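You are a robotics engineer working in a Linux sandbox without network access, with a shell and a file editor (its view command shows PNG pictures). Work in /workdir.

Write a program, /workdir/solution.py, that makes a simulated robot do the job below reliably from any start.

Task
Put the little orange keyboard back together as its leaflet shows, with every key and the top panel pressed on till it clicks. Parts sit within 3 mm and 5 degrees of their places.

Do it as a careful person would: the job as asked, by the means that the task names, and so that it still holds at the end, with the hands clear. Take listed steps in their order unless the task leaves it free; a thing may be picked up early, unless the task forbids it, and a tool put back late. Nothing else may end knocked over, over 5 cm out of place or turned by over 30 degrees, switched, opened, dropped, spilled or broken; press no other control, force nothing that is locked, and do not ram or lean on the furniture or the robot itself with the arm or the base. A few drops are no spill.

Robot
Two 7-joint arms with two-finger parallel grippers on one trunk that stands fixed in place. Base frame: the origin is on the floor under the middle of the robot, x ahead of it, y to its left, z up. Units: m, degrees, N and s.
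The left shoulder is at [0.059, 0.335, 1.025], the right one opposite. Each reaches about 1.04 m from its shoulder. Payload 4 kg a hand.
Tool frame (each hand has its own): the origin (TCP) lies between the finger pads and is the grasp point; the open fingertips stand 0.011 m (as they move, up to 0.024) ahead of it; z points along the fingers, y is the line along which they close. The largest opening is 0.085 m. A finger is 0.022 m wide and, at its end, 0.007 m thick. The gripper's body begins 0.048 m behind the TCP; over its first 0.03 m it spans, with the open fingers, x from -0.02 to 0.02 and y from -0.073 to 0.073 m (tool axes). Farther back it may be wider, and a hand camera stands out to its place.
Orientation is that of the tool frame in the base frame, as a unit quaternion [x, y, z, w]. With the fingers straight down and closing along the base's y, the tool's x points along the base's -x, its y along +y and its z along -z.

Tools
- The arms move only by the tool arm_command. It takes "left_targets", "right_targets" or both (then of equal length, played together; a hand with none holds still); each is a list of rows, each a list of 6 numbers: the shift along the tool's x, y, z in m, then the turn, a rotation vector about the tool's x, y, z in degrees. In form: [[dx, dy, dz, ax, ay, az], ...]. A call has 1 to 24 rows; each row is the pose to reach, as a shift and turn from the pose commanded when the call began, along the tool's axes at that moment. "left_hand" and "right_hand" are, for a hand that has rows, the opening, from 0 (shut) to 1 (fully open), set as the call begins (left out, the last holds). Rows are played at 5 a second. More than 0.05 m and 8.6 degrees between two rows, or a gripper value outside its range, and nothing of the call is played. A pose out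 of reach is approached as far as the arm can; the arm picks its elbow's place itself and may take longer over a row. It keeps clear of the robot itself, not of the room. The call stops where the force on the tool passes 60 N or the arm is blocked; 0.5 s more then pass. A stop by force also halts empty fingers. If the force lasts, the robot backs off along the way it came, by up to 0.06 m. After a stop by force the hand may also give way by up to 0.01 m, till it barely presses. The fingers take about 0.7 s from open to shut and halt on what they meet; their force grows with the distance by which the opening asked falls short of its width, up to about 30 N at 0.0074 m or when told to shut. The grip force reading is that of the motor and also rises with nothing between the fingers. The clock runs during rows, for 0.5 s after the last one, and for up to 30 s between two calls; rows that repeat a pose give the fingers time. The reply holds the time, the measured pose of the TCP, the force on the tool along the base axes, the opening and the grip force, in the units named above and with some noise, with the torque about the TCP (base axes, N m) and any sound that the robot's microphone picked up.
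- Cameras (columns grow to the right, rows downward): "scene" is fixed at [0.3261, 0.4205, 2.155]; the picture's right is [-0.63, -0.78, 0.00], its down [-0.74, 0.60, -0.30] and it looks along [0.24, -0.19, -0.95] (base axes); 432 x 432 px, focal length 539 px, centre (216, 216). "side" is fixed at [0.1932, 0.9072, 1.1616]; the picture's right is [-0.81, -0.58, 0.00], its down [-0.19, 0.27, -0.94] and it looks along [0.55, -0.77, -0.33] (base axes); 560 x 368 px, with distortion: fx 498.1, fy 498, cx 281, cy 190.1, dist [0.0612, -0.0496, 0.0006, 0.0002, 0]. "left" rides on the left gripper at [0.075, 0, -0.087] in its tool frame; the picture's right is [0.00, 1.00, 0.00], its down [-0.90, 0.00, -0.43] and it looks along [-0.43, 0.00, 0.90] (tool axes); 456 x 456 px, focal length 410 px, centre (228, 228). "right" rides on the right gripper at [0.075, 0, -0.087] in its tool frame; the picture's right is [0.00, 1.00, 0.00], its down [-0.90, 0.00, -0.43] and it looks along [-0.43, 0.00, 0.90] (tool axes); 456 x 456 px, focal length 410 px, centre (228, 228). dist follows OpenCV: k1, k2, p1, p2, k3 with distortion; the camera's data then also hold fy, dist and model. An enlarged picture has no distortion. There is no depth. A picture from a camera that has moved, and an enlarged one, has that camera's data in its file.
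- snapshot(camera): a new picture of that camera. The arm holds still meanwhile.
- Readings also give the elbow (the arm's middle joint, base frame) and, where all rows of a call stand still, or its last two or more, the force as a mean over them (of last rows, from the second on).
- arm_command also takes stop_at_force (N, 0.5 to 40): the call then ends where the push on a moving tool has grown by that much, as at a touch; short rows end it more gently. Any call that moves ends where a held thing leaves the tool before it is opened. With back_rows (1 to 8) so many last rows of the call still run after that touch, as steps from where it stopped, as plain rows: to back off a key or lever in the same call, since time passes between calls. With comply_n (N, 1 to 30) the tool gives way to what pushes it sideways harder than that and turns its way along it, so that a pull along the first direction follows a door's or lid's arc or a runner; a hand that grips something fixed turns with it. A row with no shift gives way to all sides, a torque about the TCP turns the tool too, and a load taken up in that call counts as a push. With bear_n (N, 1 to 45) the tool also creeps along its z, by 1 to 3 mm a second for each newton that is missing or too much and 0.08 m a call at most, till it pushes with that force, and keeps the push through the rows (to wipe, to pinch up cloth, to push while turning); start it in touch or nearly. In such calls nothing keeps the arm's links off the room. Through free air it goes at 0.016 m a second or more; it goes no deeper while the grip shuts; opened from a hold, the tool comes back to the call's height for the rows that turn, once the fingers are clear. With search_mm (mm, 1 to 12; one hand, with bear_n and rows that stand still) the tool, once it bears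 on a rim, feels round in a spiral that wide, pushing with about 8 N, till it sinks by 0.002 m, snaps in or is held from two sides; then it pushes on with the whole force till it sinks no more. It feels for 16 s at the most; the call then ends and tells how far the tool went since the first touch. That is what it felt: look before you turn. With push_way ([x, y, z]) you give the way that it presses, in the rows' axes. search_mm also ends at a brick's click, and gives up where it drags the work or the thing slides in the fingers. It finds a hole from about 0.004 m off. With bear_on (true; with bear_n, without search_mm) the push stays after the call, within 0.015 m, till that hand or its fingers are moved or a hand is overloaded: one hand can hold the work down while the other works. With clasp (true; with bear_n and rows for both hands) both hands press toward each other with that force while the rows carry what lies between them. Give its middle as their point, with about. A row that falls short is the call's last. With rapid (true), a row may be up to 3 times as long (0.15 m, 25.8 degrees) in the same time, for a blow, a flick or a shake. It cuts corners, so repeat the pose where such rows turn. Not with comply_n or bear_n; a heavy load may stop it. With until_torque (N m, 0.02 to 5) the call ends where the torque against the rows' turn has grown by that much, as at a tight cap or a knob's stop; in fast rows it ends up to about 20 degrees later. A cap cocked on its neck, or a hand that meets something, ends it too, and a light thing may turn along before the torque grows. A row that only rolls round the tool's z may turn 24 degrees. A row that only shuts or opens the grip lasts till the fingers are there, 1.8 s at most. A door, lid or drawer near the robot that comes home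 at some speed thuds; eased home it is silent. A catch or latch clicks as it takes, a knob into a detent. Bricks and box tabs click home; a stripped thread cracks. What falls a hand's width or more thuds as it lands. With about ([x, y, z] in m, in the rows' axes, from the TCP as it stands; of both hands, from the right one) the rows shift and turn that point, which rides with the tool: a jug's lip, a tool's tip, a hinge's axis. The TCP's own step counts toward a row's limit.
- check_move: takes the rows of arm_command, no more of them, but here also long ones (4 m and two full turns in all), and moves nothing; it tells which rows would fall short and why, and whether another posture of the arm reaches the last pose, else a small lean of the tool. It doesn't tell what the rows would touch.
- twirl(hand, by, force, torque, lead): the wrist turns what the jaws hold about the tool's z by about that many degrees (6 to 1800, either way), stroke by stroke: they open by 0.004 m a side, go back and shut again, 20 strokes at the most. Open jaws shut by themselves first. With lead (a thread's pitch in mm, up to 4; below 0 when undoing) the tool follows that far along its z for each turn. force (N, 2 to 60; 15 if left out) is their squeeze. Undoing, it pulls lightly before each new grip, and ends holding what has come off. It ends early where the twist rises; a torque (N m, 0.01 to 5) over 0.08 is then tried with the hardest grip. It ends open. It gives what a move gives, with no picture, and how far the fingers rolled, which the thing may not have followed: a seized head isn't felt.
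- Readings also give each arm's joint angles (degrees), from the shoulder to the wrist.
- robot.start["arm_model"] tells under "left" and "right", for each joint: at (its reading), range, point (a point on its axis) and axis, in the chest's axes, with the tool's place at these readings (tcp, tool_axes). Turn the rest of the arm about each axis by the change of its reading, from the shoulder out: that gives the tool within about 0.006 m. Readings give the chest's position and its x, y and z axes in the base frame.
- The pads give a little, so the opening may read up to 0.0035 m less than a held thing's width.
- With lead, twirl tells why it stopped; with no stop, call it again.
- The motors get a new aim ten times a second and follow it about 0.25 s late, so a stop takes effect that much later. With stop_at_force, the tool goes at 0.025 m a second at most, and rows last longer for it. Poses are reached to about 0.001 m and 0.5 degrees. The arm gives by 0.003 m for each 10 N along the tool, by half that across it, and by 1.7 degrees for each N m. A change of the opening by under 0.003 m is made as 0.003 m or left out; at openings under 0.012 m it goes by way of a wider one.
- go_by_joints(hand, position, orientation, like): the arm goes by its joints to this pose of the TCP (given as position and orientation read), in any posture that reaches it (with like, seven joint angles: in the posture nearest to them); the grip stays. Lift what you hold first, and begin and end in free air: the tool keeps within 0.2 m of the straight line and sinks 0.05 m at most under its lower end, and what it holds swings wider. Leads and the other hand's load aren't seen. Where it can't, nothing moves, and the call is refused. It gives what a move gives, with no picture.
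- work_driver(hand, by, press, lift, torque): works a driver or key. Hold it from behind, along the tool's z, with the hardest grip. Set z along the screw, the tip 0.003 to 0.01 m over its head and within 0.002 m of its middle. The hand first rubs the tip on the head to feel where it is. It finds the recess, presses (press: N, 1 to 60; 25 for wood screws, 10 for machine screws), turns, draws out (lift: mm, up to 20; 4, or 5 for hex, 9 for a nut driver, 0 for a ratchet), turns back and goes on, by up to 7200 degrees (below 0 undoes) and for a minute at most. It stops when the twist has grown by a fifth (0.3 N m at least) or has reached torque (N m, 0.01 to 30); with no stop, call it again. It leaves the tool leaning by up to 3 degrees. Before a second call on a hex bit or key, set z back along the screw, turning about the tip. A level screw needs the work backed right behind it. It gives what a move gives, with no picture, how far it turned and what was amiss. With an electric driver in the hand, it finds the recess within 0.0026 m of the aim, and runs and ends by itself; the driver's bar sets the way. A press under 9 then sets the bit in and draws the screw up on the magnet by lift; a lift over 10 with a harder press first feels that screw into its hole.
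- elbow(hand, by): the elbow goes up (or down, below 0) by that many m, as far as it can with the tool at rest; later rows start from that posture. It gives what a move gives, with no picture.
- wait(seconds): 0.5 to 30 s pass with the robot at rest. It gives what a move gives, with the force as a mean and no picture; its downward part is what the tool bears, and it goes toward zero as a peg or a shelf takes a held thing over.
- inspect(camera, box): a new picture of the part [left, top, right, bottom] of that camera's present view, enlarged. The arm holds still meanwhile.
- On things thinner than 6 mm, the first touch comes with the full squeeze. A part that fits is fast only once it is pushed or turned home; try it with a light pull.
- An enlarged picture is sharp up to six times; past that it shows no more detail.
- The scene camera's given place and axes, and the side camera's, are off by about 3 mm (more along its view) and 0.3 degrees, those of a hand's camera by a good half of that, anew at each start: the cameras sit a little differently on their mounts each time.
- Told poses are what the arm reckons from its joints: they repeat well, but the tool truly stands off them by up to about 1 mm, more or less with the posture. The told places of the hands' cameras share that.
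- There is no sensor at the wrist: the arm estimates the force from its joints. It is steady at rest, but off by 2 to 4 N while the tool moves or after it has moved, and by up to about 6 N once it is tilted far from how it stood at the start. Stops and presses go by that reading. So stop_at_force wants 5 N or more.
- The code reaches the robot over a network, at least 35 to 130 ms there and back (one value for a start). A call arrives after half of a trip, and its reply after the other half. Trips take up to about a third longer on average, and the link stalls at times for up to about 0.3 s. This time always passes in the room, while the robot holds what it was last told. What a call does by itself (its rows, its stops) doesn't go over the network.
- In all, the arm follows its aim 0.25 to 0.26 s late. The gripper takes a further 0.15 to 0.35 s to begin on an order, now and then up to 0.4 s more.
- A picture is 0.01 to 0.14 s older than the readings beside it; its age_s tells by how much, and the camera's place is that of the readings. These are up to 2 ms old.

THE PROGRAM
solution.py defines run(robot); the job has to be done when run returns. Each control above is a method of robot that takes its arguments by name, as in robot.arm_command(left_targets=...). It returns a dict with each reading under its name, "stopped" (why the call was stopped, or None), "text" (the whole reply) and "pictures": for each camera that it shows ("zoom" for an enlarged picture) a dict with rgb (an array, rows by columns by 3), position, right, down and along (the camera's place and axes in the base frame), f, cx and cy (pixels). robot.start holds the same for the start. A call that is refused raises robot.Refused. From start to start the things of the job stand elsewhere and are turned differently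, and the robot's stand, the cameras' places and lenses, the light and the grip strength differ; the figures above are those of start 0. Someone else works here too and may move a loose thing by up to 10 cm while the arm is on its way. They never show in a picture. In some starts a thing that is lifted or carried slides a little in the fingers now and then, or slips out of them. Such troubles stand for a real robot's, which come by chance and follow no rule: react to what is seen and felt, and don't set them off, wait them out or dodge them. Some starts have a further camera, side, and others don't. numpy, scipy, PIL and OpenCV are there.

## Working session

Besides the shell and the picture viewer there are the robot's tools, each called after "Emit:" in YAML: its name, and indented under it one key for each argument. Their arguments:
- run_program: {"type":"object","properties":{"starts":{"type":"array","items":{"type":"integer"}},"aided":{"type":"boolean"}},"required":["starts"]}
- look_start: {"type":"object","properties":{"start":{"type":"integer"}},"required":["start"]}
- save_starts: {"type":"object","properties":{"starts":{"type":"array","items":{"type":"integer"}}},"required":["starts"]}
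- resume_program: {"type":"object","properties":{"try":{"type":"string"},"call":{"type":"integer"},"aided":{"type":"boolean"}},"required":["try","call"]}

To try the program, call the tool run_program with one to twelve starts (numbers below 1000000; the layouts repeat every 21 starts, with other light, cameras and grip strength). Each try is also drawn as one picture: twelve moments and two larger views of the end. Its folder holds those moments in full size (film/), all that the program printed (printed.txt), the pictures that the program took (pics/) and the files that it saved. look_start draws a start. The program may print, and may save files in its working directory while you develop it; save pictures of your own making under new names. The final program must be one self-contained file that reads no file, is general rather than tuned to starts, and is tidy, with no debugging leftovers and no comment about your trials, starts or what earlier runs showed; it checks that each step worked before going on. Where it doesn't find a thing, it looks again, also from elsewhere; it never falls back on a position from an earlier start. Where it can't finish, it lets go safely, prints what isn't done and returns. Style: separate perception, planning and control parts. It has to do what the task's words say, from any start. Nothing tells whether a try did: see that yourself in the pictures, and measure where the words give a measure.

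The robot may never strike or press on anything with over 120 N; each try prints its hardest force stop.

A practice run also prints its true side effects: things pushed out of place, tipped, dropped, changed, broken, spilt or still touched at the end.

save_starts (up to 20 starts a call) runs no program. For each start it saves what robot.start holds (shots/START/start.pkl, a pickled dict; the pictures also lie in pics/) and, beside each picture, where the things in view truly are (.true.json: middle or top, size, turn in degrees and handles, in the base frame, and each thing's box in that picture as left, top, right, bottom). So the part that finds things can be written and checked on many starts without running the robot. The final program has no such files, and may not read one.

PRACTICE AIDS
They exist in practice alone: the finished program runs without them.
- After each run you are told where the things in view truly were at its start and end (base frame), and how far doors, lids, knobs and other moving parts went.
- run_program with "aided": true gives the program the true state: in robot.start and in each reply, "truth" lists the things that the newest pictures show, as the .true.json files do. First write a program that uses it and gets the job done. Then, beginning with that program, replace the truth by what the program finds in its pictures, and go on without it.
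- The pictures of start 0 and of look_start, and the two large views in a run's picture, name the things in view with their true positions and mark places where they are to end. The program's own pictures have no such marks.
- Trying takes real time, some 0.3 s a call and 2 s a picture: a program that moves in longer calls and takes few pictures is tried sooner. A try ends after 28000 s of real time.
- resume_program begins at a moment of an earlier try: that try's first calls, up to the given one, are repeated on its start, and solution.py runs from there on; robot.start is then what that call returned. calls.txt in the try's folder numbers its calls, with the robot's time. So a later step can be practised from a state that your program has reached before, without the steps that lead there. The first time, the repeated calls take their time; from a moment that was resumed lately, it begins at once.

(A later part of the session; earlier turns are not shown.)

```bash
cd /workdir; ls; wc -l src/*.py; grep -n '.\{121,\}' src/*.py | grep -v '#DBG'
```

```text
pics
runs
shots
solution.py
src
start0
w
   110 src/00_head.py
   224 src/10_shapes.py
   239 src/20_fit.py
   153 src/30_detect.py
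   107 src/32_strays.py
   214 src/35_bench.py
   565 src/40_plan.py
   199 src/50_control.py
   480 src/60_job.py
    14 src/90_run.py
  2305 total
src/10_shapes.py:126:    upper, lower = ([edge for side in (-1, 1) for edge in loop(circle(70.2 * side, 11.3 * side, z, 2.6))] for z in (1.5, 0))
src/20_fit.py:230:    camera[:3, :3] = Rotation.from_matrix(np.transpose([picture["right"], picture["down"], picture["along"]])).as_matrix()
src/20_fit.py:238:    pads = fit_pose([view], finger_pads(opening), tool, per_axis(5, 5, 5, 0.02, 0.02, 0.02), per_axis(7, 6, 10, 0, 0, 0))
src/35_bench.py:141:                            per_axis(6, 6, 0, 0, 0, 4), bodies(self.all_but(thing)), level_axes(thing.shape, thing.pose))
src/35_bench.py:149:            found = [find_stray(views, SHAPES[kind].all_round, self.table_z, self.things, likely) for kind, likely in wanted]
src/35_bench.py:206:            slid = fit_pose([view], self.shape, guess @ axes @ turn("y", pitch) @ inverse(axes), spread, spans, axes=axes)
src/40_plan.py:85:        found = [least_squares(errors, [1, 40, 1, 90, 1, wrist, 1], bounds=self.limits, ftol=1e-3, max_nfev=60, args=[swivel])
src/40_plan.py:155:        found = [Grip(shift(x * MM, 0, 3.2 * MM), tilt, 13, abs(skew) / 20 + abs(x + 20) / 30 + abs(tilt - 45) / 5, skew=skew)
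src/40_plan.py:254:        points = np.vstack([apply(tool, hand_points(grip.opening)) for tool in (self.tool(pose, 0.012), *self.way_in(pose))])
src/40_plan.py:310:        for hand, way in itertools.product(hands_at(pose @ about @ grip.swings[-1] @ grip.tool, spare), ways_round(thing.kind)):
src/40_plan.py:384:        self.poses = [pose for _, pose in sorted(found, key=lambda entry: entry[0]) if not close(pose, thing.pose, 0.04, 20)]
src/40_plan.py:421:            picks += [(pick, roll) for pick in roomy_picks(bench, thing, pose, choices, room=-MM if anyhow else 0.5 * ROOM)]
src/40_plan.py:456:    second, layout = tipping_grips(thing.kind, (roll - 90 * side) % 360)[0], Layout(bench, thing, roll - 90 * side, place)
src/40_plan.py:510:    spot, opening, force = {"board": (flat(0, 0, 11 * MM, 90), 0.06, 14), "panel": (shift(-13 * MM, 0, 16.5 * MM), 0.06, 20),
src/40_plan.py:561:    for spot in sorted(spots[bench.ground.room(spots, bench.things) > 0.025], key=lambda spot: np.linalg.norm(spot - middle)):
src/40_plan.py:563:        if within_reach(hand, [tool]) and clearance(apply(raised(tool, -0.005), hand_points(0.0)), bench.things) > 0.015:
src/50_control.py:134:        return View(picture, self.pose, told_mount(picture, self.pose) if self.mount is None else self.mount, self.opening)
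src/50_control.py:191:        """Hook the fingers over an edge, which their tips touch at this tool pose, and draw it. Gives how far it went."""
src/60_job.py:75:        views = [self.look_down(x - back, y + aside, 0.3, [hand]) for back, aside in ((0, 0), (0.03, 0.07), (0.03, -0.07))]
src/60_job.py:81:        spots = [near[:2] - (0.03, 0)] + sorted(np.array(SURVEY_SPOTS), key=lambda spot: np.linalg.norm(spot - near[:2]))
src/60_job.py:130:        if not touched or abs(height - self.bench.table_z) > 0.014 or self.bench.ground.room(spot, self.bench.things) < 0.01:
src/60_job.py:145:        around = arm.move(*pick.way_in(pose), stop_at_force=8) and (arm.miss(tool) < MM or arm.move(tool, stop_at_force=8))
src/60_job.py:332:            best = max(picks, default=None, key=lambda pick: pick.merit - 15 * np.linalg.norm((pick.thing.pose - goal)[:2, 3]))
```

```bash
cd /workdir; cat src/00_head.py src/10_shapes.py
```

```text
"""Put the little keyboard together in the order of its leaflet.

The parts are found and measured with the hand cameras by fitting edge models to the pictures.
Each one is set on its pegs while the camera sees both part and case, and is then pressed home.

Parts of this file: geometry, the shapes of the things, perception, planning, control, the job.
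Lengths are in metres and angles in degrees, except where a name or a comment says mm.
"""
import copy
import functools
import itertools

import cv2
import numpy as np
from scipy.optimize import least_squares
from scipy.spatial import ConvexHull
from scipy.spatial.transform import Rotation

MM = 0.001
WORK_MIDDLE = np.array([0.75, 0.08])     # about the middle of the table in front of the robot
USUAL_TABLE_HEIGHTS = (0.74, 0.72, 0.76, 0.70, 0.78, 0.68, 0.80)


# ======================================================================================
# Geometry
# ======================================================================================

def turn(axis, degrees):
    """A turn about one axis, as a 4 x 4 pose."""
    pose = np.eye(4)
    pose[:3, :3] = Rotation.from_euler(axis, degrees, degrees=True).as_matrix()
    return pose


def shift(x=0.0, y=0.0, z=0.0):
    pose = np.eye(4)
    pose[:3, 3] = x, y, z
    return pose


def twist(step):
    """The pose for a shift and a rotation vector in radians."""
    pose = shift(*step[:3])
    pose[:3, :3] = Rotation.from_rotvec(step[3:]).as_matrix()
    return pose


def untwist(pose):
    return np.r_[pose[:3, 3], Rotation.from_matrix(pose[:3, :3]).as_rotvec()]


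def inverse(pose):
    result = np.eye(4)
    result[:3, :3] = pose[:3, :3].T
    result[:3, 3] = -pose[:3, :3].T @ pose[:3, 3]
    return result


def apply(pose, points):
    return np.asarray(points, float) @ pose[:3, :3].T + pose[:3, 3]


def flat(x, y, z, yaw):
    return shift(x, y, z) @ turn("z", yaw)


def yaw_of(pose):
    return float(np.degrees(np.arctan2(pose[1, 0], pose[0, 0])))


def roll_of(pose):
    return float(np.degrees(np.arctan2(pose[2, 1], pose[2, 2])))


def pitch_of(pose):
    return float(np.degrees(-np.arcsin(pose[2, 0])))


def hinge(y, z, degrees):
    """A turn about a line along x."""
    return shift(0, y, z) @ turn("x", degrees) @ shift(0, -y, -z)


def raised(pose, by):
    return shift(0, 0, by) @ pose


def wrap(degrees):
    return (degrees + 180.0) % 360.0 - 180.0


def apart(one, other):
    """The distance and the angle between two poses."""
    step = untwist(inverse(one) @ other)
    return np.linalg.norm(step[:3]), np.degrees(np.linalg.norm(step[3:]))


def close(one, other, distance, angle):
    return bool(np.all(np.less(apart(one, other), (distance, angle))))


def blend(start, end, share):
    """The pose a share of the way from start to end."""
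    return start @ twist(untwist(inverse(start) @ end) * share)


def along_lines(pairs):
    """Points at most 4 mm apart on the lines between pairs of points."""
    return np.vstack([np.linspace(a, b, int(np.linalg.norm(np.subtract(a, b)) / (4 * MM)) + 2) for a, b in pairs])


# ======================================================================================
# The shapes of the things, in mm. Own axes: x to the keyboard's back, y to its left, z up,
# with the origin under the middle.
# ======================================================================================

def rectangle(x0, x1, y0, y1, z):
    return [(x0, y0, z), (x1, y0, z), (x1, y1, z), (x0, y1, z)]


def block(x0, x1, y0, y1, z0, z1):
    return rectangle(x0, x1, y0, y1, z0) + rectangle(x0, x1, y0, y1, z1)


def circle(x, y, z, radius, corners=8):
    angles = np.arange(corners) * 2 * np.pi / corners
    reach = radius * (1 + 1 / np.cos(np.pi / corners)) / 2
    return [(x + reach * np.cos(a), y + reach * np.sin(a), z) for a in angles]


def loop(points):
    return list(zip(points, points[1:] + points[:1]))


class Shape:
    """Convex solids, which hide what is behind them, and the edges that show in a picture.

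    patches are the outlines of what shows from above in the thing's own colour.
    all_round is the same thing with the edges that it takes to know it in any attitude.
    """

    def __init__(self, kind, solids, edges, colour, patches, spacing):
        self.kind, self.colour, self.all_round = kind, colour, self
        self.patches = [np.array(patch, float) * MM for patch in patches]
        self.solids = [np.array(solid, float) * MM for solid in solids]
        self.faces = [np.unique(ConvexHull(solid).equations.round(7), axis=0) for solid in self.solids]
        points, tangents, numbers = [], [], []
        for number, (start, end) in enumerate(np.array(edges, float).reshape(-1, 2, 3)):
            length = np.linalg.norm(end - start)
            count = max(1, int(round(length / spacing)), min(4, int(length / 2.5)))
            margin = min(1.2 / length, 0.25)
            for share in margin + (np.arange(count) + 0.5) / count * (1 - 2 * margin):
                points.append((start + share * (end - start)) * MM)
                tangents.append((end - start) / length)
                numbers.append(number)
        self.points, self.tangents, self.numbers = np.array(points), np.array(tangents), np.array(numbers)

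    @property
    def is_key(self):
        return self.colour in ("white", "black")

    @property
    def low(self):
        return np.vstack(self.solids).min(0)

    @property
    def high(self):
        return np.vstack(self.solids).max(0)

    def corners(self, pose):
        return apply(pose, block(*np.stack([self.low, self.high], axis=1).ravel()))

    def lowest(self, pose):
        """The height of the shape's lowest point at a pose."""
        return apply(pose, np.vstack([*self.solids, np.zeros(3)]))[:, 2].min()

    def outside(self, points):
        """About how far each point lies outside of the shape; below zero within it."""
        return np.min([(points @ faces[:, :3].T + faces[:, 3]).max(1) for faces in self.faces], axis=0)

    def attitude(self, roll=0):
        """The pose that lays the shape's length along x, with its middle at the origin, and rolls it."""
        return turn("x", roll) @ turn("z", 90 * (self.high[1] > self.high[0])) @ shift(*-(self.low + self.high) / 2)

    def moved(self, pose):
        shape = copy.copy(self)
        shape.solids = [apply(pose, solid) for solid in self.solids]
        shape.patches = [apply(pose, patch) for patch in self.patches]
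        shape.faces = [faces @ inverse(pose) for faces in self.faces]
        shape.points, shape.tangents = apply(pose, self.points), self.tangents @ pose[:3, :3].T
        return shape

    def joined(self, part):
        shape = copy.copy(self)
        shape.solids, shape.faces = self.solids + part.solids, self.faces + part.faces
        shape.points, shape.tangents = np.vstack([self.points, part.points]), np.vstack([self.tangents, part.tangents])
        shape.numbers, shape.all_round = np.r_[self.numbers, part.numbers + self.numbers.max() + 1], shape
        return shape


KEY_PITCH = 23.6
WHITE_Y = [(3.5 - n) * KEY_PITCH for n in range(8)]
BLACK_Y = [(3.0 - n) * KEY_PITCH for n in (0, 1, 3, 4, 5)]
BED_Z = 20.0        # the keys sit on this level of the case
PEG_Z = 29.5        # the tops of their pegs
DECK_Z = 37.0       # the top panel sits on this level


def white_key(kind, left_notch, right_notch):
    half, narrow, shoulder = 11.1, 5.2, -25.0
    left, right = (narrow if left_notch else half), (-narrow if right_notch else -half)
    plan = [(-70, -half)] + [(shoulder, -half), (shoulder, right)] * right_notch + [(70, right), (70, left)]
    plan += [(shoulder, left), (shoulder, half)] * left_notch + [(-70, half)]
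    top, base = ([(x, y, z) for x, y in plan] for z in (16, 0))
    solids = [block(-70, shoulder, -half, half, 0, 16), block(-70, 70, right, left, 0, 16)]
    shape = Shape(kind, solids, loop(top), "white", [top], spacing=2.0)
    holes = [edge for x in (-48, 59) for edge in loop(rectangle(x - 3.3, x + 3.3, -2.3, 2.3, 0))]
    shape.all_round = Shape(kind, solids, loop(top) + loop(base) + [*zip(top, base)] + holes, "white", [top], 3.0)
    return shape


def black_key():
    top, waist = rectangle(-40.9, 25, -3.95, 3.95, 26.2), rectangle(-46.3, 25, -5.35, 5.35, 15.8)
    body, tail = block(-46.3, 46.3, -5.35, 5.35, 0.7, 15.8), rectangle(25, 46.3, -5.35, 5.35, 15.8)
    edges = loop(top) + loop(tail)[:3] + loop(body[:4]) + loop(waist)[:1] + loop(waist)[2:]
    shape = Shape("black key", [body, top + waist], edges, "black", [body[4:]], spacing=2.5)
    edges += [*zip(body[:4], body[4:]), *zip(top, waist)]
    shape.all_round = Shape("black key", [body, top + waist], edges, "black", [body[4:]], spacing=3.0)
    return shape


def contact_board():
    """Its x runs along it; it is the same from both ends."""
    domes = [circle(x, 0, 6.6, 4.55) + circle(x, 0, 10.5, 3.1) for x in np.arange(-6, 7) * 13.73]
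    plate, strip = block(-92.3, 92.3, -16, 16, 0, 1.5), block(-90.2, 90.2, -6.5, 6.5, 0, 6.6)
    upper, lower = ([edge for side in (-1, 1) for edge in loop(circle(70.2 * side, 11.3 * side, z, 2.6))] for z in (1.5, 0))
    edges = loop(plate[4:]) + loop(strip[4:]) + upper + [edge for dome in domes for edge in loop(dome[8:])]
    shape = Shape("board", [plate, strip] + domes, edges, "grey", [strip[4:]], spacing=4.0)
    shape.all_round = Shape("board", [plate, strip] + domes, edges + loop(plate[:4]) + lower, "grey", [strip[4:]], 4.0)
    return shape


def top_panel():
    buttons = [block(-3.9, 15.9, y - 10.7, y + 10.7, 16.5, 18) for y in (-23.2, -51.2, -79.2)]
    body = block(-27.8, 27.8, -110, 110, 1.3, 16.5)
    edges = loop(body[4:]) + loop(body[:4])
    for button in buttons:
        edges += loop(button[4:])
    return Shape("panel", [body] + buttons, edges, "orange", [body[4:]], spacing=4.0)


def keyboard_case():
    inner, outer, kink = 96.5, 110.0, 35.0
    solids = [block(-92.5, 92.5, -outer, outer, 0, 9), block(56.5, 92.5, -inner, inner, 0, DECK_Z),
              block(29.5, 56.5, -inner, inner, 0, BED_Z), block(-82.5, -19, -inner, inner, 0, BED_Z),
              block(-92.5, -87.5, -inner, inner, 0, BED_Z)]
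    across = [(92.5, DECK_Z), (56.5, DECK_Z), (56.5, BED_Z), (29.5, BED_Z), (29.5, 9), (-19, BED_Z),
              (-72, BED_Z), (-80.5, BED_Z), (-92.5, BED_Z), (-92.5, 0)]
    edges = [((x, -inner, z), (x, inner, z)) for x, z in across]
    profile = [(-92.5, 23), (kink, DECK_Z), (92.5, DECK_Z)]
    for side in (-1, 1):
        walls = (side * inner, side * outer)
        solids.append([(x, y, z) for x, z in profile + [(92.5, 0), (-92.5, 0)] for y in walls])
        for y in walls:
            line = [(x, y, z) for x, z in profile]
            edges += zip(line, line[1:])
        edges += [((x0, walls[0], BED_Z), (x1, walls[0], BED_Z)) for x0, x1 in ((-82.5, -19), (29.5, 56.5))]
        post = circle(74.5, side * 80, DECK_Z, 4) + circle(74.5, side * 80, 47, 2.65)
        solids.append(post)
        edges += loop(post[:8]) + loop(post[8:])
    pegs = [(-63.5, y) for y in WHITE_Y] + [(-26.5, y) for y in BLACK_Y] + [(43.5, y) for y in WHITE_Y + BLACK_Y]
    for x, y in pegs:
        tip = rectangle(x - 2, x + 2, y - 0.8, y + 0.8, PEG_Z)
        solids.append(block(x - 3, x + 3, y - 2, y + 2, BED_Z, 26.5) + tip)
        edges += loop(tip) + loop(rectangle(x - 3, x + 3, y - 2, y + 2, 26.5))
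    frame = [rectangle(56.5, 92.5, -outer, outer, 32), rectangle(-92.5, -87, -outer, outer, 32)]
    frame += [rectangle(-92.5, 92.5, side * inner, side * outer, 32) for side in (-1, 1)]
    return Shape("case", solids, edges, "orange", frame, spacing=5.0)


SHAPES = {shape.kind: shape for shape in (
    keyboard_case(), top_panel(), white_key("C key", False, True), white_key("D key", True, True),
    white_key("E key", True, False), white_key("end key", False, False), contact_board(), black_key())}
WHITE_KEYS = ("C key", "D key", "E key", "end key")


def white_places(*numbers):
    return [flat(-15.5 * MM, WHITE_Y[n] * MM, BED_Z * MM, 0) for n in numbers]


# The steps of the leaflet: a kind of part, and its places in the case.
LEAFLET = [
    ("board", [flat(5.2 * MM, 0, 9 * MM, 90)]),
    ("black key", [flat(8 * MM, y * MM, BED_Z * MM, 0) for y in BLACK_Y]),
    ("C key", white_places(0, 3)),
    ("D key", white_places(1, 4, 5)),
    ("E key", white_places(2, 6)),
    ("end key", white_places(7)),
    ("panel", [flat(64.5 * MM, 0, DECK_Z * MM, 0)]),
]

PAD_HALF = 0.011        # half a finger's width
PAD_THICK = 0.007
WIDEST = 0.085
WRIST_BACK = 0.3095     # from the TCP back to the wrist
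CAMERA_MOUNT = shift(0.075, 0, -0.087) @ turn("y", -25.42) @ turn("z", 90)


def fingertip(opening):
    """How far the fingertips stand ahead of the TCP; they swing on links."""
    return np.sqrt(0.057 ** 2 - ((opening - 0.011) / 2) ** 2) - 0.0328


def finger_solids(opening):
    """The fingers and their links in the tool frame, as the corners of convex solids."""
    tip, inner = fingertip(opening), opening / 2
    one = [block(-PAD_HALF, PAD_HALF, inner, inner + PAD_THICK, tip - 0.038, tip),
           block(-0.008, 0.008, inner + 0.006, inner + 0.014, tip - 0.045, tip - 0.0065),
           rectangle(-0.014, 0.014, inner + 0.002, inner + 0.042, tip - 0.042)
           + rectangle(-0.02, 0.02, 0.008, 0.07, -0.06)]
    return [np.array(solid) * (1, side, 1) for solid in one for side in (-1, 1)]


def finger_pads(opening):
    """The edges of the two pads that a hand's camera sees, in the tool frame."""
    tip, inner, half = fingertip(opening) / MM, opening / MM / 2, 10.9
    solids, edges = [], []
    for side in (-1, 1):
        face, seam, back = side * (inner + 0.05), side * (inner + 1.55), side * (inner + 6.67)
        solids.append(block(-9, 9, face + side, back - side, tip - 30, tip - 6))
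        edges += [((x, y, tip - 6), (x, y, tip - 33)) for x, y in ((half, seam), (half, back), (-half, face))]
        edges += [((half, seam, z), (half, back, z)) for z in (tip - 3.4, tip - 37.45)]
        edges.append(((8, face, tip), (-8, face, tip)))
    return Shape("pads", solids, edges, "grey", [], spacing=2.0)
```

```bash
cd /workdir; cat src/20_fit.py src/30_detect.py
```

```text
# ======================================================================================
# Perception
# ======================================================================================

class View:
    """A picture of a hand camera, with the camera's pose and the pixels that the fingers hide."""

    def __init__(self, picture, tool, mount, opening):
        self.tool, self.pose, self.opening = tool, tool @ mount, opening
        self.rgb = picture["rgb"].astype(np.float32)
        self.f = float(picture["f"])
        self.centre = np.array([picture["cx"], picture["cy"]]) - 0.5
        if picture.get("dist") is not None:
            lens = np.array([[self.f, 0, self.centre[0]], [0, picture["fy"], self.centre[1]], [0, 0, 1]])
            square = lens.copy()
            square[1, 1] = self.f
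            self.rgb = cv2.undistort(self.rgb, lens, np.array(picture["dist"], float), None, square)
        self.smooth = cv2.GaussianBlur(self.rgb, (0, 0), 0.6)
        hidden = np.zeros(self.rgb.shape[:2], np.uint8)
        for solid in finger_solids(opening):
            pixels = self.project(apply(tool, solid))
            cv2.fillConvexPoly(hidden, cv2.convexHull(pixels.round().astype(np.int32)), 1)
        margin = 2 * int(self.f * 0.01) + 1
        self.free = 1 - cv2.dilate(hidden, cv2.getStructuringElement(cv2.MORPH_ELLIPSE, (margin, margin)))

    def project(self, points):
        local = apply(inverse(self.pose), points)
        return self.centre + self.f * local[..., :2] / np.maximum(local[..., 2:], 1e-3)

    def on_level(self, pixels, z):
        """Where the rays through these pixels meet a level plane."""
        slopes = (np.asarray(pixels, float) - self.centre) / self.f
        rays = np.concatenate([slopes, np.ones_like(slopes[..., :1])], axis=-1) @ self.pose[:3, :3].T
        return self.pose[:3, 3] + rays * (z - self.pose[2, 3]) / np.minimum(rays[..., 2:], -1e-3)

    def shows(self, pixels, border=3):
        height, width = self.free.shape
        x, y = np.moveaxis(np.round(pixels).astype(int), -1, 0)
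        inside = (x >= border) & (y >= border) & (x < width - border) & (y < height - border)
        return inside & (self.free[y.clip(0, height - 1), x.clip(0, width - 1)] > 0)


def sample(image, pixels):
    pixels = pixels.astype(np.float32)
    return cv2.remap(image, pixels[..., 0], pixels[..., 1], cv2.INTER_LINEAR, borderMode=cv2.BORDER_REPLICATE)


def hidden_by(points, eye, bodies):
    """Which of the points lie behind one of the bodies, given as (shape, pose), seen from the eye."""
    hidden = np.zeros(len(points), bool)
    for shape, pose in bodies:
        ends, start = apply(inverse(pose), points), apply(inverse(pose), eye)
        for faces in shape.faces:
            at_eye = faces[:, :3] @ start + faces[:, 3] + 0.1 * MM
            at_end = ends @ faces[:, :3].T + faces[:, 3] + 0.1 * MM
            share = at_eye / np.where(at_eye == at_end, 1e-12, at_eye - at_end)
            enters = np.where((at_eye > 0) & (at_end <= 0), share, 0).max(1)
            leaves = np.where((at_eye <= 0) & (at_end > 0), share, 1).min(1)
            hidden |= (enters < leaves) & ~((at_eye > 0) & (at_end > 0)).any(1)
    return hidden


class Edges:
    """Points on the edges of a shape, as far as a view shows them; others are bodies that may hide them."""

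    STEP = 0.5      # pixels between the samples across an edge

    def __init__(self, view, shape, pose, others=()):
        self.view = view
        keep = view.shows(view.project(apply(pose, shape.points)))
        self.share_in_view = keep.mean()
        keep[keep] = ~hidden_by(apply(pose, shape.points[keep]), view.pose[:3, 3], [(shape, pose), *others])
        self.points, self.tangents = shape.points[keep], shape.tangents[keep]
        self.counts = np.bincount(shape.numbers[keep])[shape.numbers[keep]]     # of the points on each one's edge

    def lay(self, pose):
        """The points' pixels, and the directions along and across their edges there."""
        pixels = self.view.project(apply(pose, self.points))
        along = self.view.project(apply(pose, self.points + 1e-4 * self.tangents)) - pixels
        along /= np.linalg.norm(along, axis=1, keepdims=True) + 1e-12
        return pixels, along, np.stack([-along[:, 1], along[:, 0]], axis=1)

    def slopes(self, pose):
        """By how many pixels a twist of the shape moves each point across its edge."""
        across, to_camera = self.lay(pose)[2], inverse(self.view.pose) @ pose
        local = apply(to_camera, self.points)
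        slope = np.column_stack([across, -(across * local[:, :2]).sum(1) / local[:, 2]]) * self.view.f / local[:, 2:]
        slope = slope @ to_camera[:3, :3]
        return np.hstack([slope, np.cross(self.points, slope)])

    def contrast(self, pose, offsets):
        """The colour change per pixel, relative to the brightness, on a line across each point."""
        pixels, along, across = self.lay(pose)
        offsets = np.r_[offsets[0] - self.STEP, offsets, offsets[-1] + self.STEP]
        line = pixels[:, None] + offsets[None, :, None] * across[:, None]
        colours = sum(sample(self.view.smooth, line + side * along[:, None]) for side in (-1.5, 0, 1.5)) / 3
        change = np.linalg.norm(colours[:, 2:] - colours[:, :-2], axis=2) / (2 * self.STEP)
        return change / (cv2.GaussianBlur(colours[:, 1:-1].mean(2), (49, 1), 8) + 60)


class EdgeModel:
    """The edges of a shape in one view or in several."""

    def __init__(self, views, shape, pose, others):
        every = [Edges(view, shape, pose, others) for view in views]
        self.share_in_view = max(edges.share_in_view for edges in every)
        self.counts = np.concatenate([edges.counts for edges in every])
        self.shown = [edges for edges in every if len(edges.points)]

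    def slopes(self, pose):
        return np.vstack([edges.slopes(pose) for edges in self.shown])

    def contrast(self, pose, reach):
        offsets = np.arange(-reach, reach + Edges.STEP / 2, Edges.STEP)
        return np.vstack([edges.contrast(pose, offsets) for edges in self.shown]), offsets

    def search(self, pose, spans, most=4):
        """The best distinct poses on a grid of twists; spans gives the half range of each of the six."""
        slopes = self.slopes(pose)
        effect = np.sqrt((slopes ** 2).max(0)) * spans
        cell = 1.5
        while np.prod(2 * np.ceil(effect / cell) + 1) > 30000:
            cell *= 1.15
        counts = np.ceil(effect / cell)
        steps = [np.linspace(-span, span, 2 * int(count) + 1) for span, count in zip(spans, counts)]
        grid = np.stack(np.meshgrid(*steps, indexing="ij"), axis=-1).reshape(-1, 6)
        reach = int(min(effect.sum(), 80)) + 2
        contrast, _ = self.contrast(pose, reach)
        strength = cv2.GaussianBlur((contrast / (contrast + 0.08)).astype(np.float32), (0, 1), cell)
        weights = self.counts ** -0.3
        scores = np.zeros(len(grid))
        for row, slope, weight in zip(strength, slopes, weights):
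            scores += weight * row.take(((grid @ slope + reach) / Edges.STEP + 0.5).astype(int), mode="clip")
        poses, enough = [], 0.8 * scores.max()
        while len(poses) < most and scores.max() >= enough:
            best = grid[scores.argmax()]
            poses.append(pose @ twist(best))
            moments = slopes.T @ (slopes * weights[:, None]) / weights.sum()
            scores[(((grid - best) @ moments) * (grid - best)).sum(1) < (1.5 * cell) ** 2] = -1
        return poses

    def measure(self, pose, reach):
        """How far from each point the picture's edge lies, and how clear it is."""
        contrast, offsets = self.contrast(pose, reach + 1)
        middle = contrast[:, 1:-1]
        peaks = (middle >= contrast[:, :-2]) & (middle > contrast[:, 2:])
        best = (peaks * np.sqrt(middle) * np.exp(-0.5 * (offsets[1:-1] / reach) ** 2)).argmax(1)
        rows = np.arange(len(best))
        before, top, after = (contrast[rows, best + n] for n in range(3))
        fine = 0.5 * (after - before) / np.maximum(2 * top - before - after, 1e-6)
        clear = peaks[rows, best] * np.clip((top - 0.02) / 0.06, 0, 1)
        return offsets[best + 1] + Edges.STEP * fine.clip(-1, 1), clear


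class Thing:
    """A shape at a pose.

    support is the share of its visible edges that the pictures bore out, and evidence the weight of
    those edges less that of the others.
    """

    def __init__(self, shape, pose, support=0.0, share_in_view=0.0, evidence=0.0):
        self.shape, self.kind, self.pose = shape, shape.kind, pose
        self.support, self.share_in_view, self.evidence = support, share_in_view, evidence

    def covers(self, point):
        local = apply(inverse(self.pose), point)[:2]
        return bool(np.all((local > self.shape.low[:2]) & (local < self.shape.high[:2])))


def bodies(things):
    return [(thing.shape, thing.pose) for thing in things]


def clearance(points, things):
    """How far the points stay from the things, up to 2 cm; below zero if they reach into one."""
    least = 0.02
    for thing in things:
        local = apply(inverse(thing.pose), points)
        near = local[np.all((local > thing.shape.low - 0.02) & (local < thing.shape.high + 0.02), axis=1)]
        least = thing.shape.outside(near).min(initial=least)
    return least


def per_axis(x, y, z, roll, pitch, yaw):
    """Six tolerances, given in mm and degrees, as a twist."""
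    return np.r_[np.array([x, y, z]) * MM, np.radians([roll, pitch, yaw])]


def refine(views, shape, pose, guess, spread, others):
    """Draw a shape's edges onto those of the pictures, starting from a pose, held lightly to the guess."""
    model = EdgeModel(views, shape, pose, others)
    if len(model.counts) < 12:
        return Thing(shape, pose)
    stiffness = np.diag(1 / spread ** 2)
    per_mm = MM * views[0].f / np.linalg.norm(pose[:3, 3] - views[0].pose[:3, 3])
    widest, narrowest = max(3.0, 1.3 * per_mm), max(1.2, 0.5 * per_mm)
    for reach in np.geomspace(widest, narrowest, 6).tolist() + [narrowest]:
        (offsets, clear), slopes = model.measure(pose, reach), model.slopes(pose)
        weights = clear / (1 + (offsets / (0.4 * reach)) ** 2) / 1.2 ** 2
        normal = slopes.T @ (slopes * weights[:, None]) + stiffness
        pull = slopes.T @ (weights * offsets) - stiffness @ untwist(inverse(guess) @ pose)
        pose = pose @ twist(np.linalg.solve(normal, pull))
    offsets, clear = model.measure(pose, 1.25 * narrowest)
    weights = model.counts ** -0.6
    support = np.average(np.minimum(2 * clear, 1) * (np.abs(offsets) < narrowest), weights=weights)
    return Thing(shape, pose, support, model.share_in_view, (2 * support - 1) * weights.sum())


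def fit_pose(views, shape, guess, spread, spans=None, others=(), axes=np.eye(4)):
    """Fit the edges of a shape to some views, and give the thing that was seen.

    spread tells how far the pose is likely to be from the guess and spans how far to search,
    both along the axes, which are given in the thing's own; others are bodies that may hide it.
    """
    about_axes, guess = shape.moved(inverse(axes)), guess @ axes
    starts = [guess]
    if spans is not None:
        model = EdgeModel(views, about_axes, guess, others)
        starts = model.search(guess, spans) if len(model.counts) >= 12 else starts
    fits = [refine(views, about_axes, start, guess, spread, others) for start in starts]
    best = fits[np.argmax([fit.support - 0.01 * rank for rank, fit in enumerate(fits)])]
    return Thing(shape, best.pose @ inverse(axes), best.support, best.share_in_view, best.evidence)


def told_mount(picture, tool):
    """Where a camera sits on its hand, by the robot's own account."""
    camera = shift(*picture["position"])
    camera[:3, :3] = Rotation.from_matrix(np.transpose([picture["right"], picture["down"], picture["along"]])).as_matrix()
    return inverse(tool) @ camera


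def true_mount(picture, tool, opening):
    """Where a camera sits on its hand, judged by where the open finger pads show in a picture; or None."""
    view = View(picture, tool, told_mount(picture, tool), opening)
    view.free[:] = 1
    pads = fit_pose([view], finger_pads(opening), tool, per_axis(5, 5, 5, 0.02, 0.02, 0.02), per_axis(7, 6, 10, 0, 0, 0))
    return inverse(pads.pose) @ view.pose if pads.support > 0.8 else None


def colour_masks(view, table_z):
    """The pixels of each colour of thing, and of the bare table, judged against the table's own colour."""
    rows, columns = np.indices(view.free.shape)
    ground = view.on_level(np.stack([columns, rows], axis=-1), table_z)
    rgb = cv2.GaussianBlur(view.rgb, (0, 0), 0.9) + 4
    greenish = (view.free > 0) & (rgb[..., 1] > np.maximum(rgb[..., 0], rgb[..., 2]) * 0.97)
    near = np.linalg.norm(ground[..., :2] - WORK_MIDDLE, axis=-1) < 0.6
    mat = np.median(rgb[greenish & near] if (greenish & near).sum() > 500 else rgb.reshape(-1, 3), axis=0)
    level = np.log(rgb / mat)
    red, blue, light = level[..., 0] - level[..., 1], level[..., 2] - level[..., 1], level.mean(2)
    bare = ((red < 0.07) & (blue > -0.15) & (np.abs(light + 0.2) < 0.65) & (view.free > 0)).astype(np.float32)
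    light -= cv2.GaussianBlur(light * bare, (0, 0), 18) / (cv2.GaussianBlur(bare, (0, 0), 18) + 0.02)
    orange = (red > 0.45) & (blue < -0.1)
    white = (light > 0.33) & ~orange
    green = (red + blue < -0.22) & (red < -0.1) & (light > -0.9)
    black = ((light < -0.6) | (red > 0.09)) & ~orange & ~green & (light < 0.55)
    return {"orange": orange, "white": white, "black": black, "grey": white | black,
            "bare": ~(orange | white | green | black)}


class Plan:
    """A view laid out flat on a level, as a map whose rows run along x and columns along y."""

    CELL = 2 * MM

    def __init__(self, view, z, fineness=1):
        middle = view.on_level(view.centre, z)[:2]
        corners = view.on_level(view.centre * [[0, 0], [0, 2], [2, 0], [2, 2]], z)[:, :2]
        corners = corners.clip(middle - 0.45, middle + 0.45)
        self.origin = corners.min(0)
        cells = np.moveaxis(np.indices((np.ptp(corners, axis=0) / self.CELL).astype(int) * fineness), 0, -1)
        cells = (cells + 0.5) / fineness - 0.5
        self.pixels = view.project(np.dstack([self.origin + cells * self.CELL, np.full(cells.shape[:2], z)]))
        self.seen = view.shows(self.pixels)

    def lay_out(self, mask):
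        return sample(mask.astype(np.float32), self.pixels) * self.seen

    def fill(self, outline):
        mask = np.zeros(self.seen.shape, np.uint8)
        corners = (np.asarray(outline)[:, :2] - self.origin)[:, ::-1] / self.CELL
        return cv2.fillPoly(mask, [(corners * 16).round().astype(np.int32)], 1, shift=4) > 0


@functools.lru_cache(maxsize=None)
def stencil(shape, yaw):
    """Weights that add up to 1 on the shape's colour patches and take off for that colour around them."""
    radius = int(max(np.linalg.norm(patch[:, :2], axis=1).max() for patch in shape.patches) / Plan.CELL) + 5
    fine = np.zeros((4 * (2 * radius + 1),) * 2, np.uint8)
    for patch in shape.patches:
        corners = apply(turn("z", yaw), patch)[:, 1::-1] / Plan.CELL * 4 + len(fine) / 2 - 0.5
        cv2.fillPoly(fine, [corners.round().astype(np.int32)], 1)
    rim = cv2.dilate(fine, cv2.getStructuringElement(cv2.MORPH_ELLIPSE, (29, 29))) - fine
    weights = fine / fine.sum() - 0.7 * rim / rim.sum()
    return 16 * cv2.resize(weights.astype(np.float32), None, fx=0.25, fy=0.25, interpolation=cv2.INTER_AREA)


def proposals(view, mask, shape, table_z, most=30):
    """Poses on the table at which the mask looks like the shape from above, the best first."""
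    plan = Plan(view, table_z + shape.patches[0][0, 2])
    laid = plan.lay_out(mask)
    if laid.sum() < 50:
        return
    yaws = np.arange(-90, 90, 4)
    scores = np.array([cv2.filter2D(laid, -1, stencil(shape, yaw), borderType=cv2.BORDER_CONSTANT) for yaw in yaws])
    best, best_yaw = scores.max(0), yaws[scores.argmax(0)]
    for _ in range(most):
        cell = np.unravel_index(best.argmax(), best.shape)
        if best[cell] < 0.36:
            return
        pose = flat(*(plan.origin + np.array(cell) * plan.CELL), table_z, best_yaw[cell])
        best[plan.fill(apply(pose, rectangle(-0.04, 0.04, -0.011, 0.011, 0)))] = 0
        yield pose


ON_TABLE = per_axis(10, 10, 1, 0.25, 0.25, 5)


def brightness_step(view, shape, pose):
    """The share of a white key's outline at which the picture is clearly brighter inside than outside."""
    pixels, _, outward = Edges(view, shape, pose).lay(pose)
    if len(pixels) == 0:
        return 0.0
    inside, outside = (sample(view.smooth, pixels[None] + side * outward).mean(2) + 20 for side in (-1.5, 1.5))
    return np.mean(np.minimum(np.log(inside / outside) / 0.3, 1))


def identify(view, shapes, guess, spans, trust=0.0):
    """The thing of one of these shapes, lying either way round near the guess, that fits the view best.

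    The other way round than the guess, it has to fit better by the trust.
    """
    scored = []
    for shape in shapes:
        for about in (0, 180)[:1 if shape.kind in ("board", "end key") else 2]:
            thing = fit_pose([view], shape, guess @ turn("z", about), ON_TABLE, spans)
            if shape.colour == "white":
                thing.support = (thing.support + 2 * brightness_step(view, shape, thing.pose)) / 3
            scored.append((thing.support - trust * (about > 0), thing))
    return max(scored, key=lambda entry: entry[0])[1]


def silhouette(view, shape, pose, margin=2):
    mask = np.zeros(view.free.shape, np.uint8)
    cv2.fillConvexPoly(mask, cv2.convexHull(view.project(shape.corners(pose)).round().astype(np.int32)), 1)
    return cv2.dilate(mask, np.ones((2 * margin + 1,) * 2, np.uint8)) > 0


def colour_share(view, mask, shape, pose):
    """How much of the shape's colour patches, as far as they are in view, the mask covers."""
    patches = np.zeros(view.free.shape, np.uint8)
    for patch in shape.patches:
        cv2.fillPoly(patches, [view.project(apply(pose, patch)).round().astype(np.int32)], 1)
    return (patches & view.free & mask).sum() / max((patches & view.free).sum(), 1)


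def free_sides(view, bare, shape, pose, margin):
    """How many of the shape's four sides show bare table beside them."""
    low, high = shape.low - margin, shape.high + margin
    count = 0
    for start, end in loop(rectangle(low[0], high[0], low[1], high[1], 0)):
        line = np.linspace(start, end, 14)[2:-2]
        pixels = view.project(apply(pose, [line, line + (0, 0, shape.high[2])]))
        count += (view.shows(pixels, 1) & (sample(bare.astype(np.float32), pixels) > 0.5)).any(0).mean() > 0.45
    return count


def detect(view, table_z, families, known=()):
    """The things that lie on the table in this view, apart from the known ones.

    families are lists of shapes that look alike.
    """
    masks = colour_masks(view, table_z)
    explained = np.zeros(view.free.shape, bool)
    for thing in known:
        explained |= silhouette(view, thing.shape, thing.pose)
    found = []
    for shapes in families:
        mask = masks[shapes[0].colour]
        spans = per_axis(24 if shapes[0].colour == "orange" else 14, 8, 0, 0, 0, 4)
        for guess in proposals(view, mask & ~explained, shapes[0], table_z):
            if (any(thing.covers(guess[:3, 3]) for thing in [*known, *found])
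                    or free_sides(view, masks["bare"], shapes[0], guess, 9 * MM) < 2):
                continue
            thing = identify(view, shapes, guess, spans)
            sides = free_sides(view, masks["bare"], thing.shape, thing.pose, 5 * MM)
            if (thing.support * thing.share_in_view > {4: 0.68, 3: 0.82, 2: 0.9}.get(sides, 1)
                    and colour_share(view, mask & ~explained, thing.shape, thing.pose) > 0.55):
                found.append(thing)
                explained |= silhouette(view, thing.shape, thing.pose)
    return found
```

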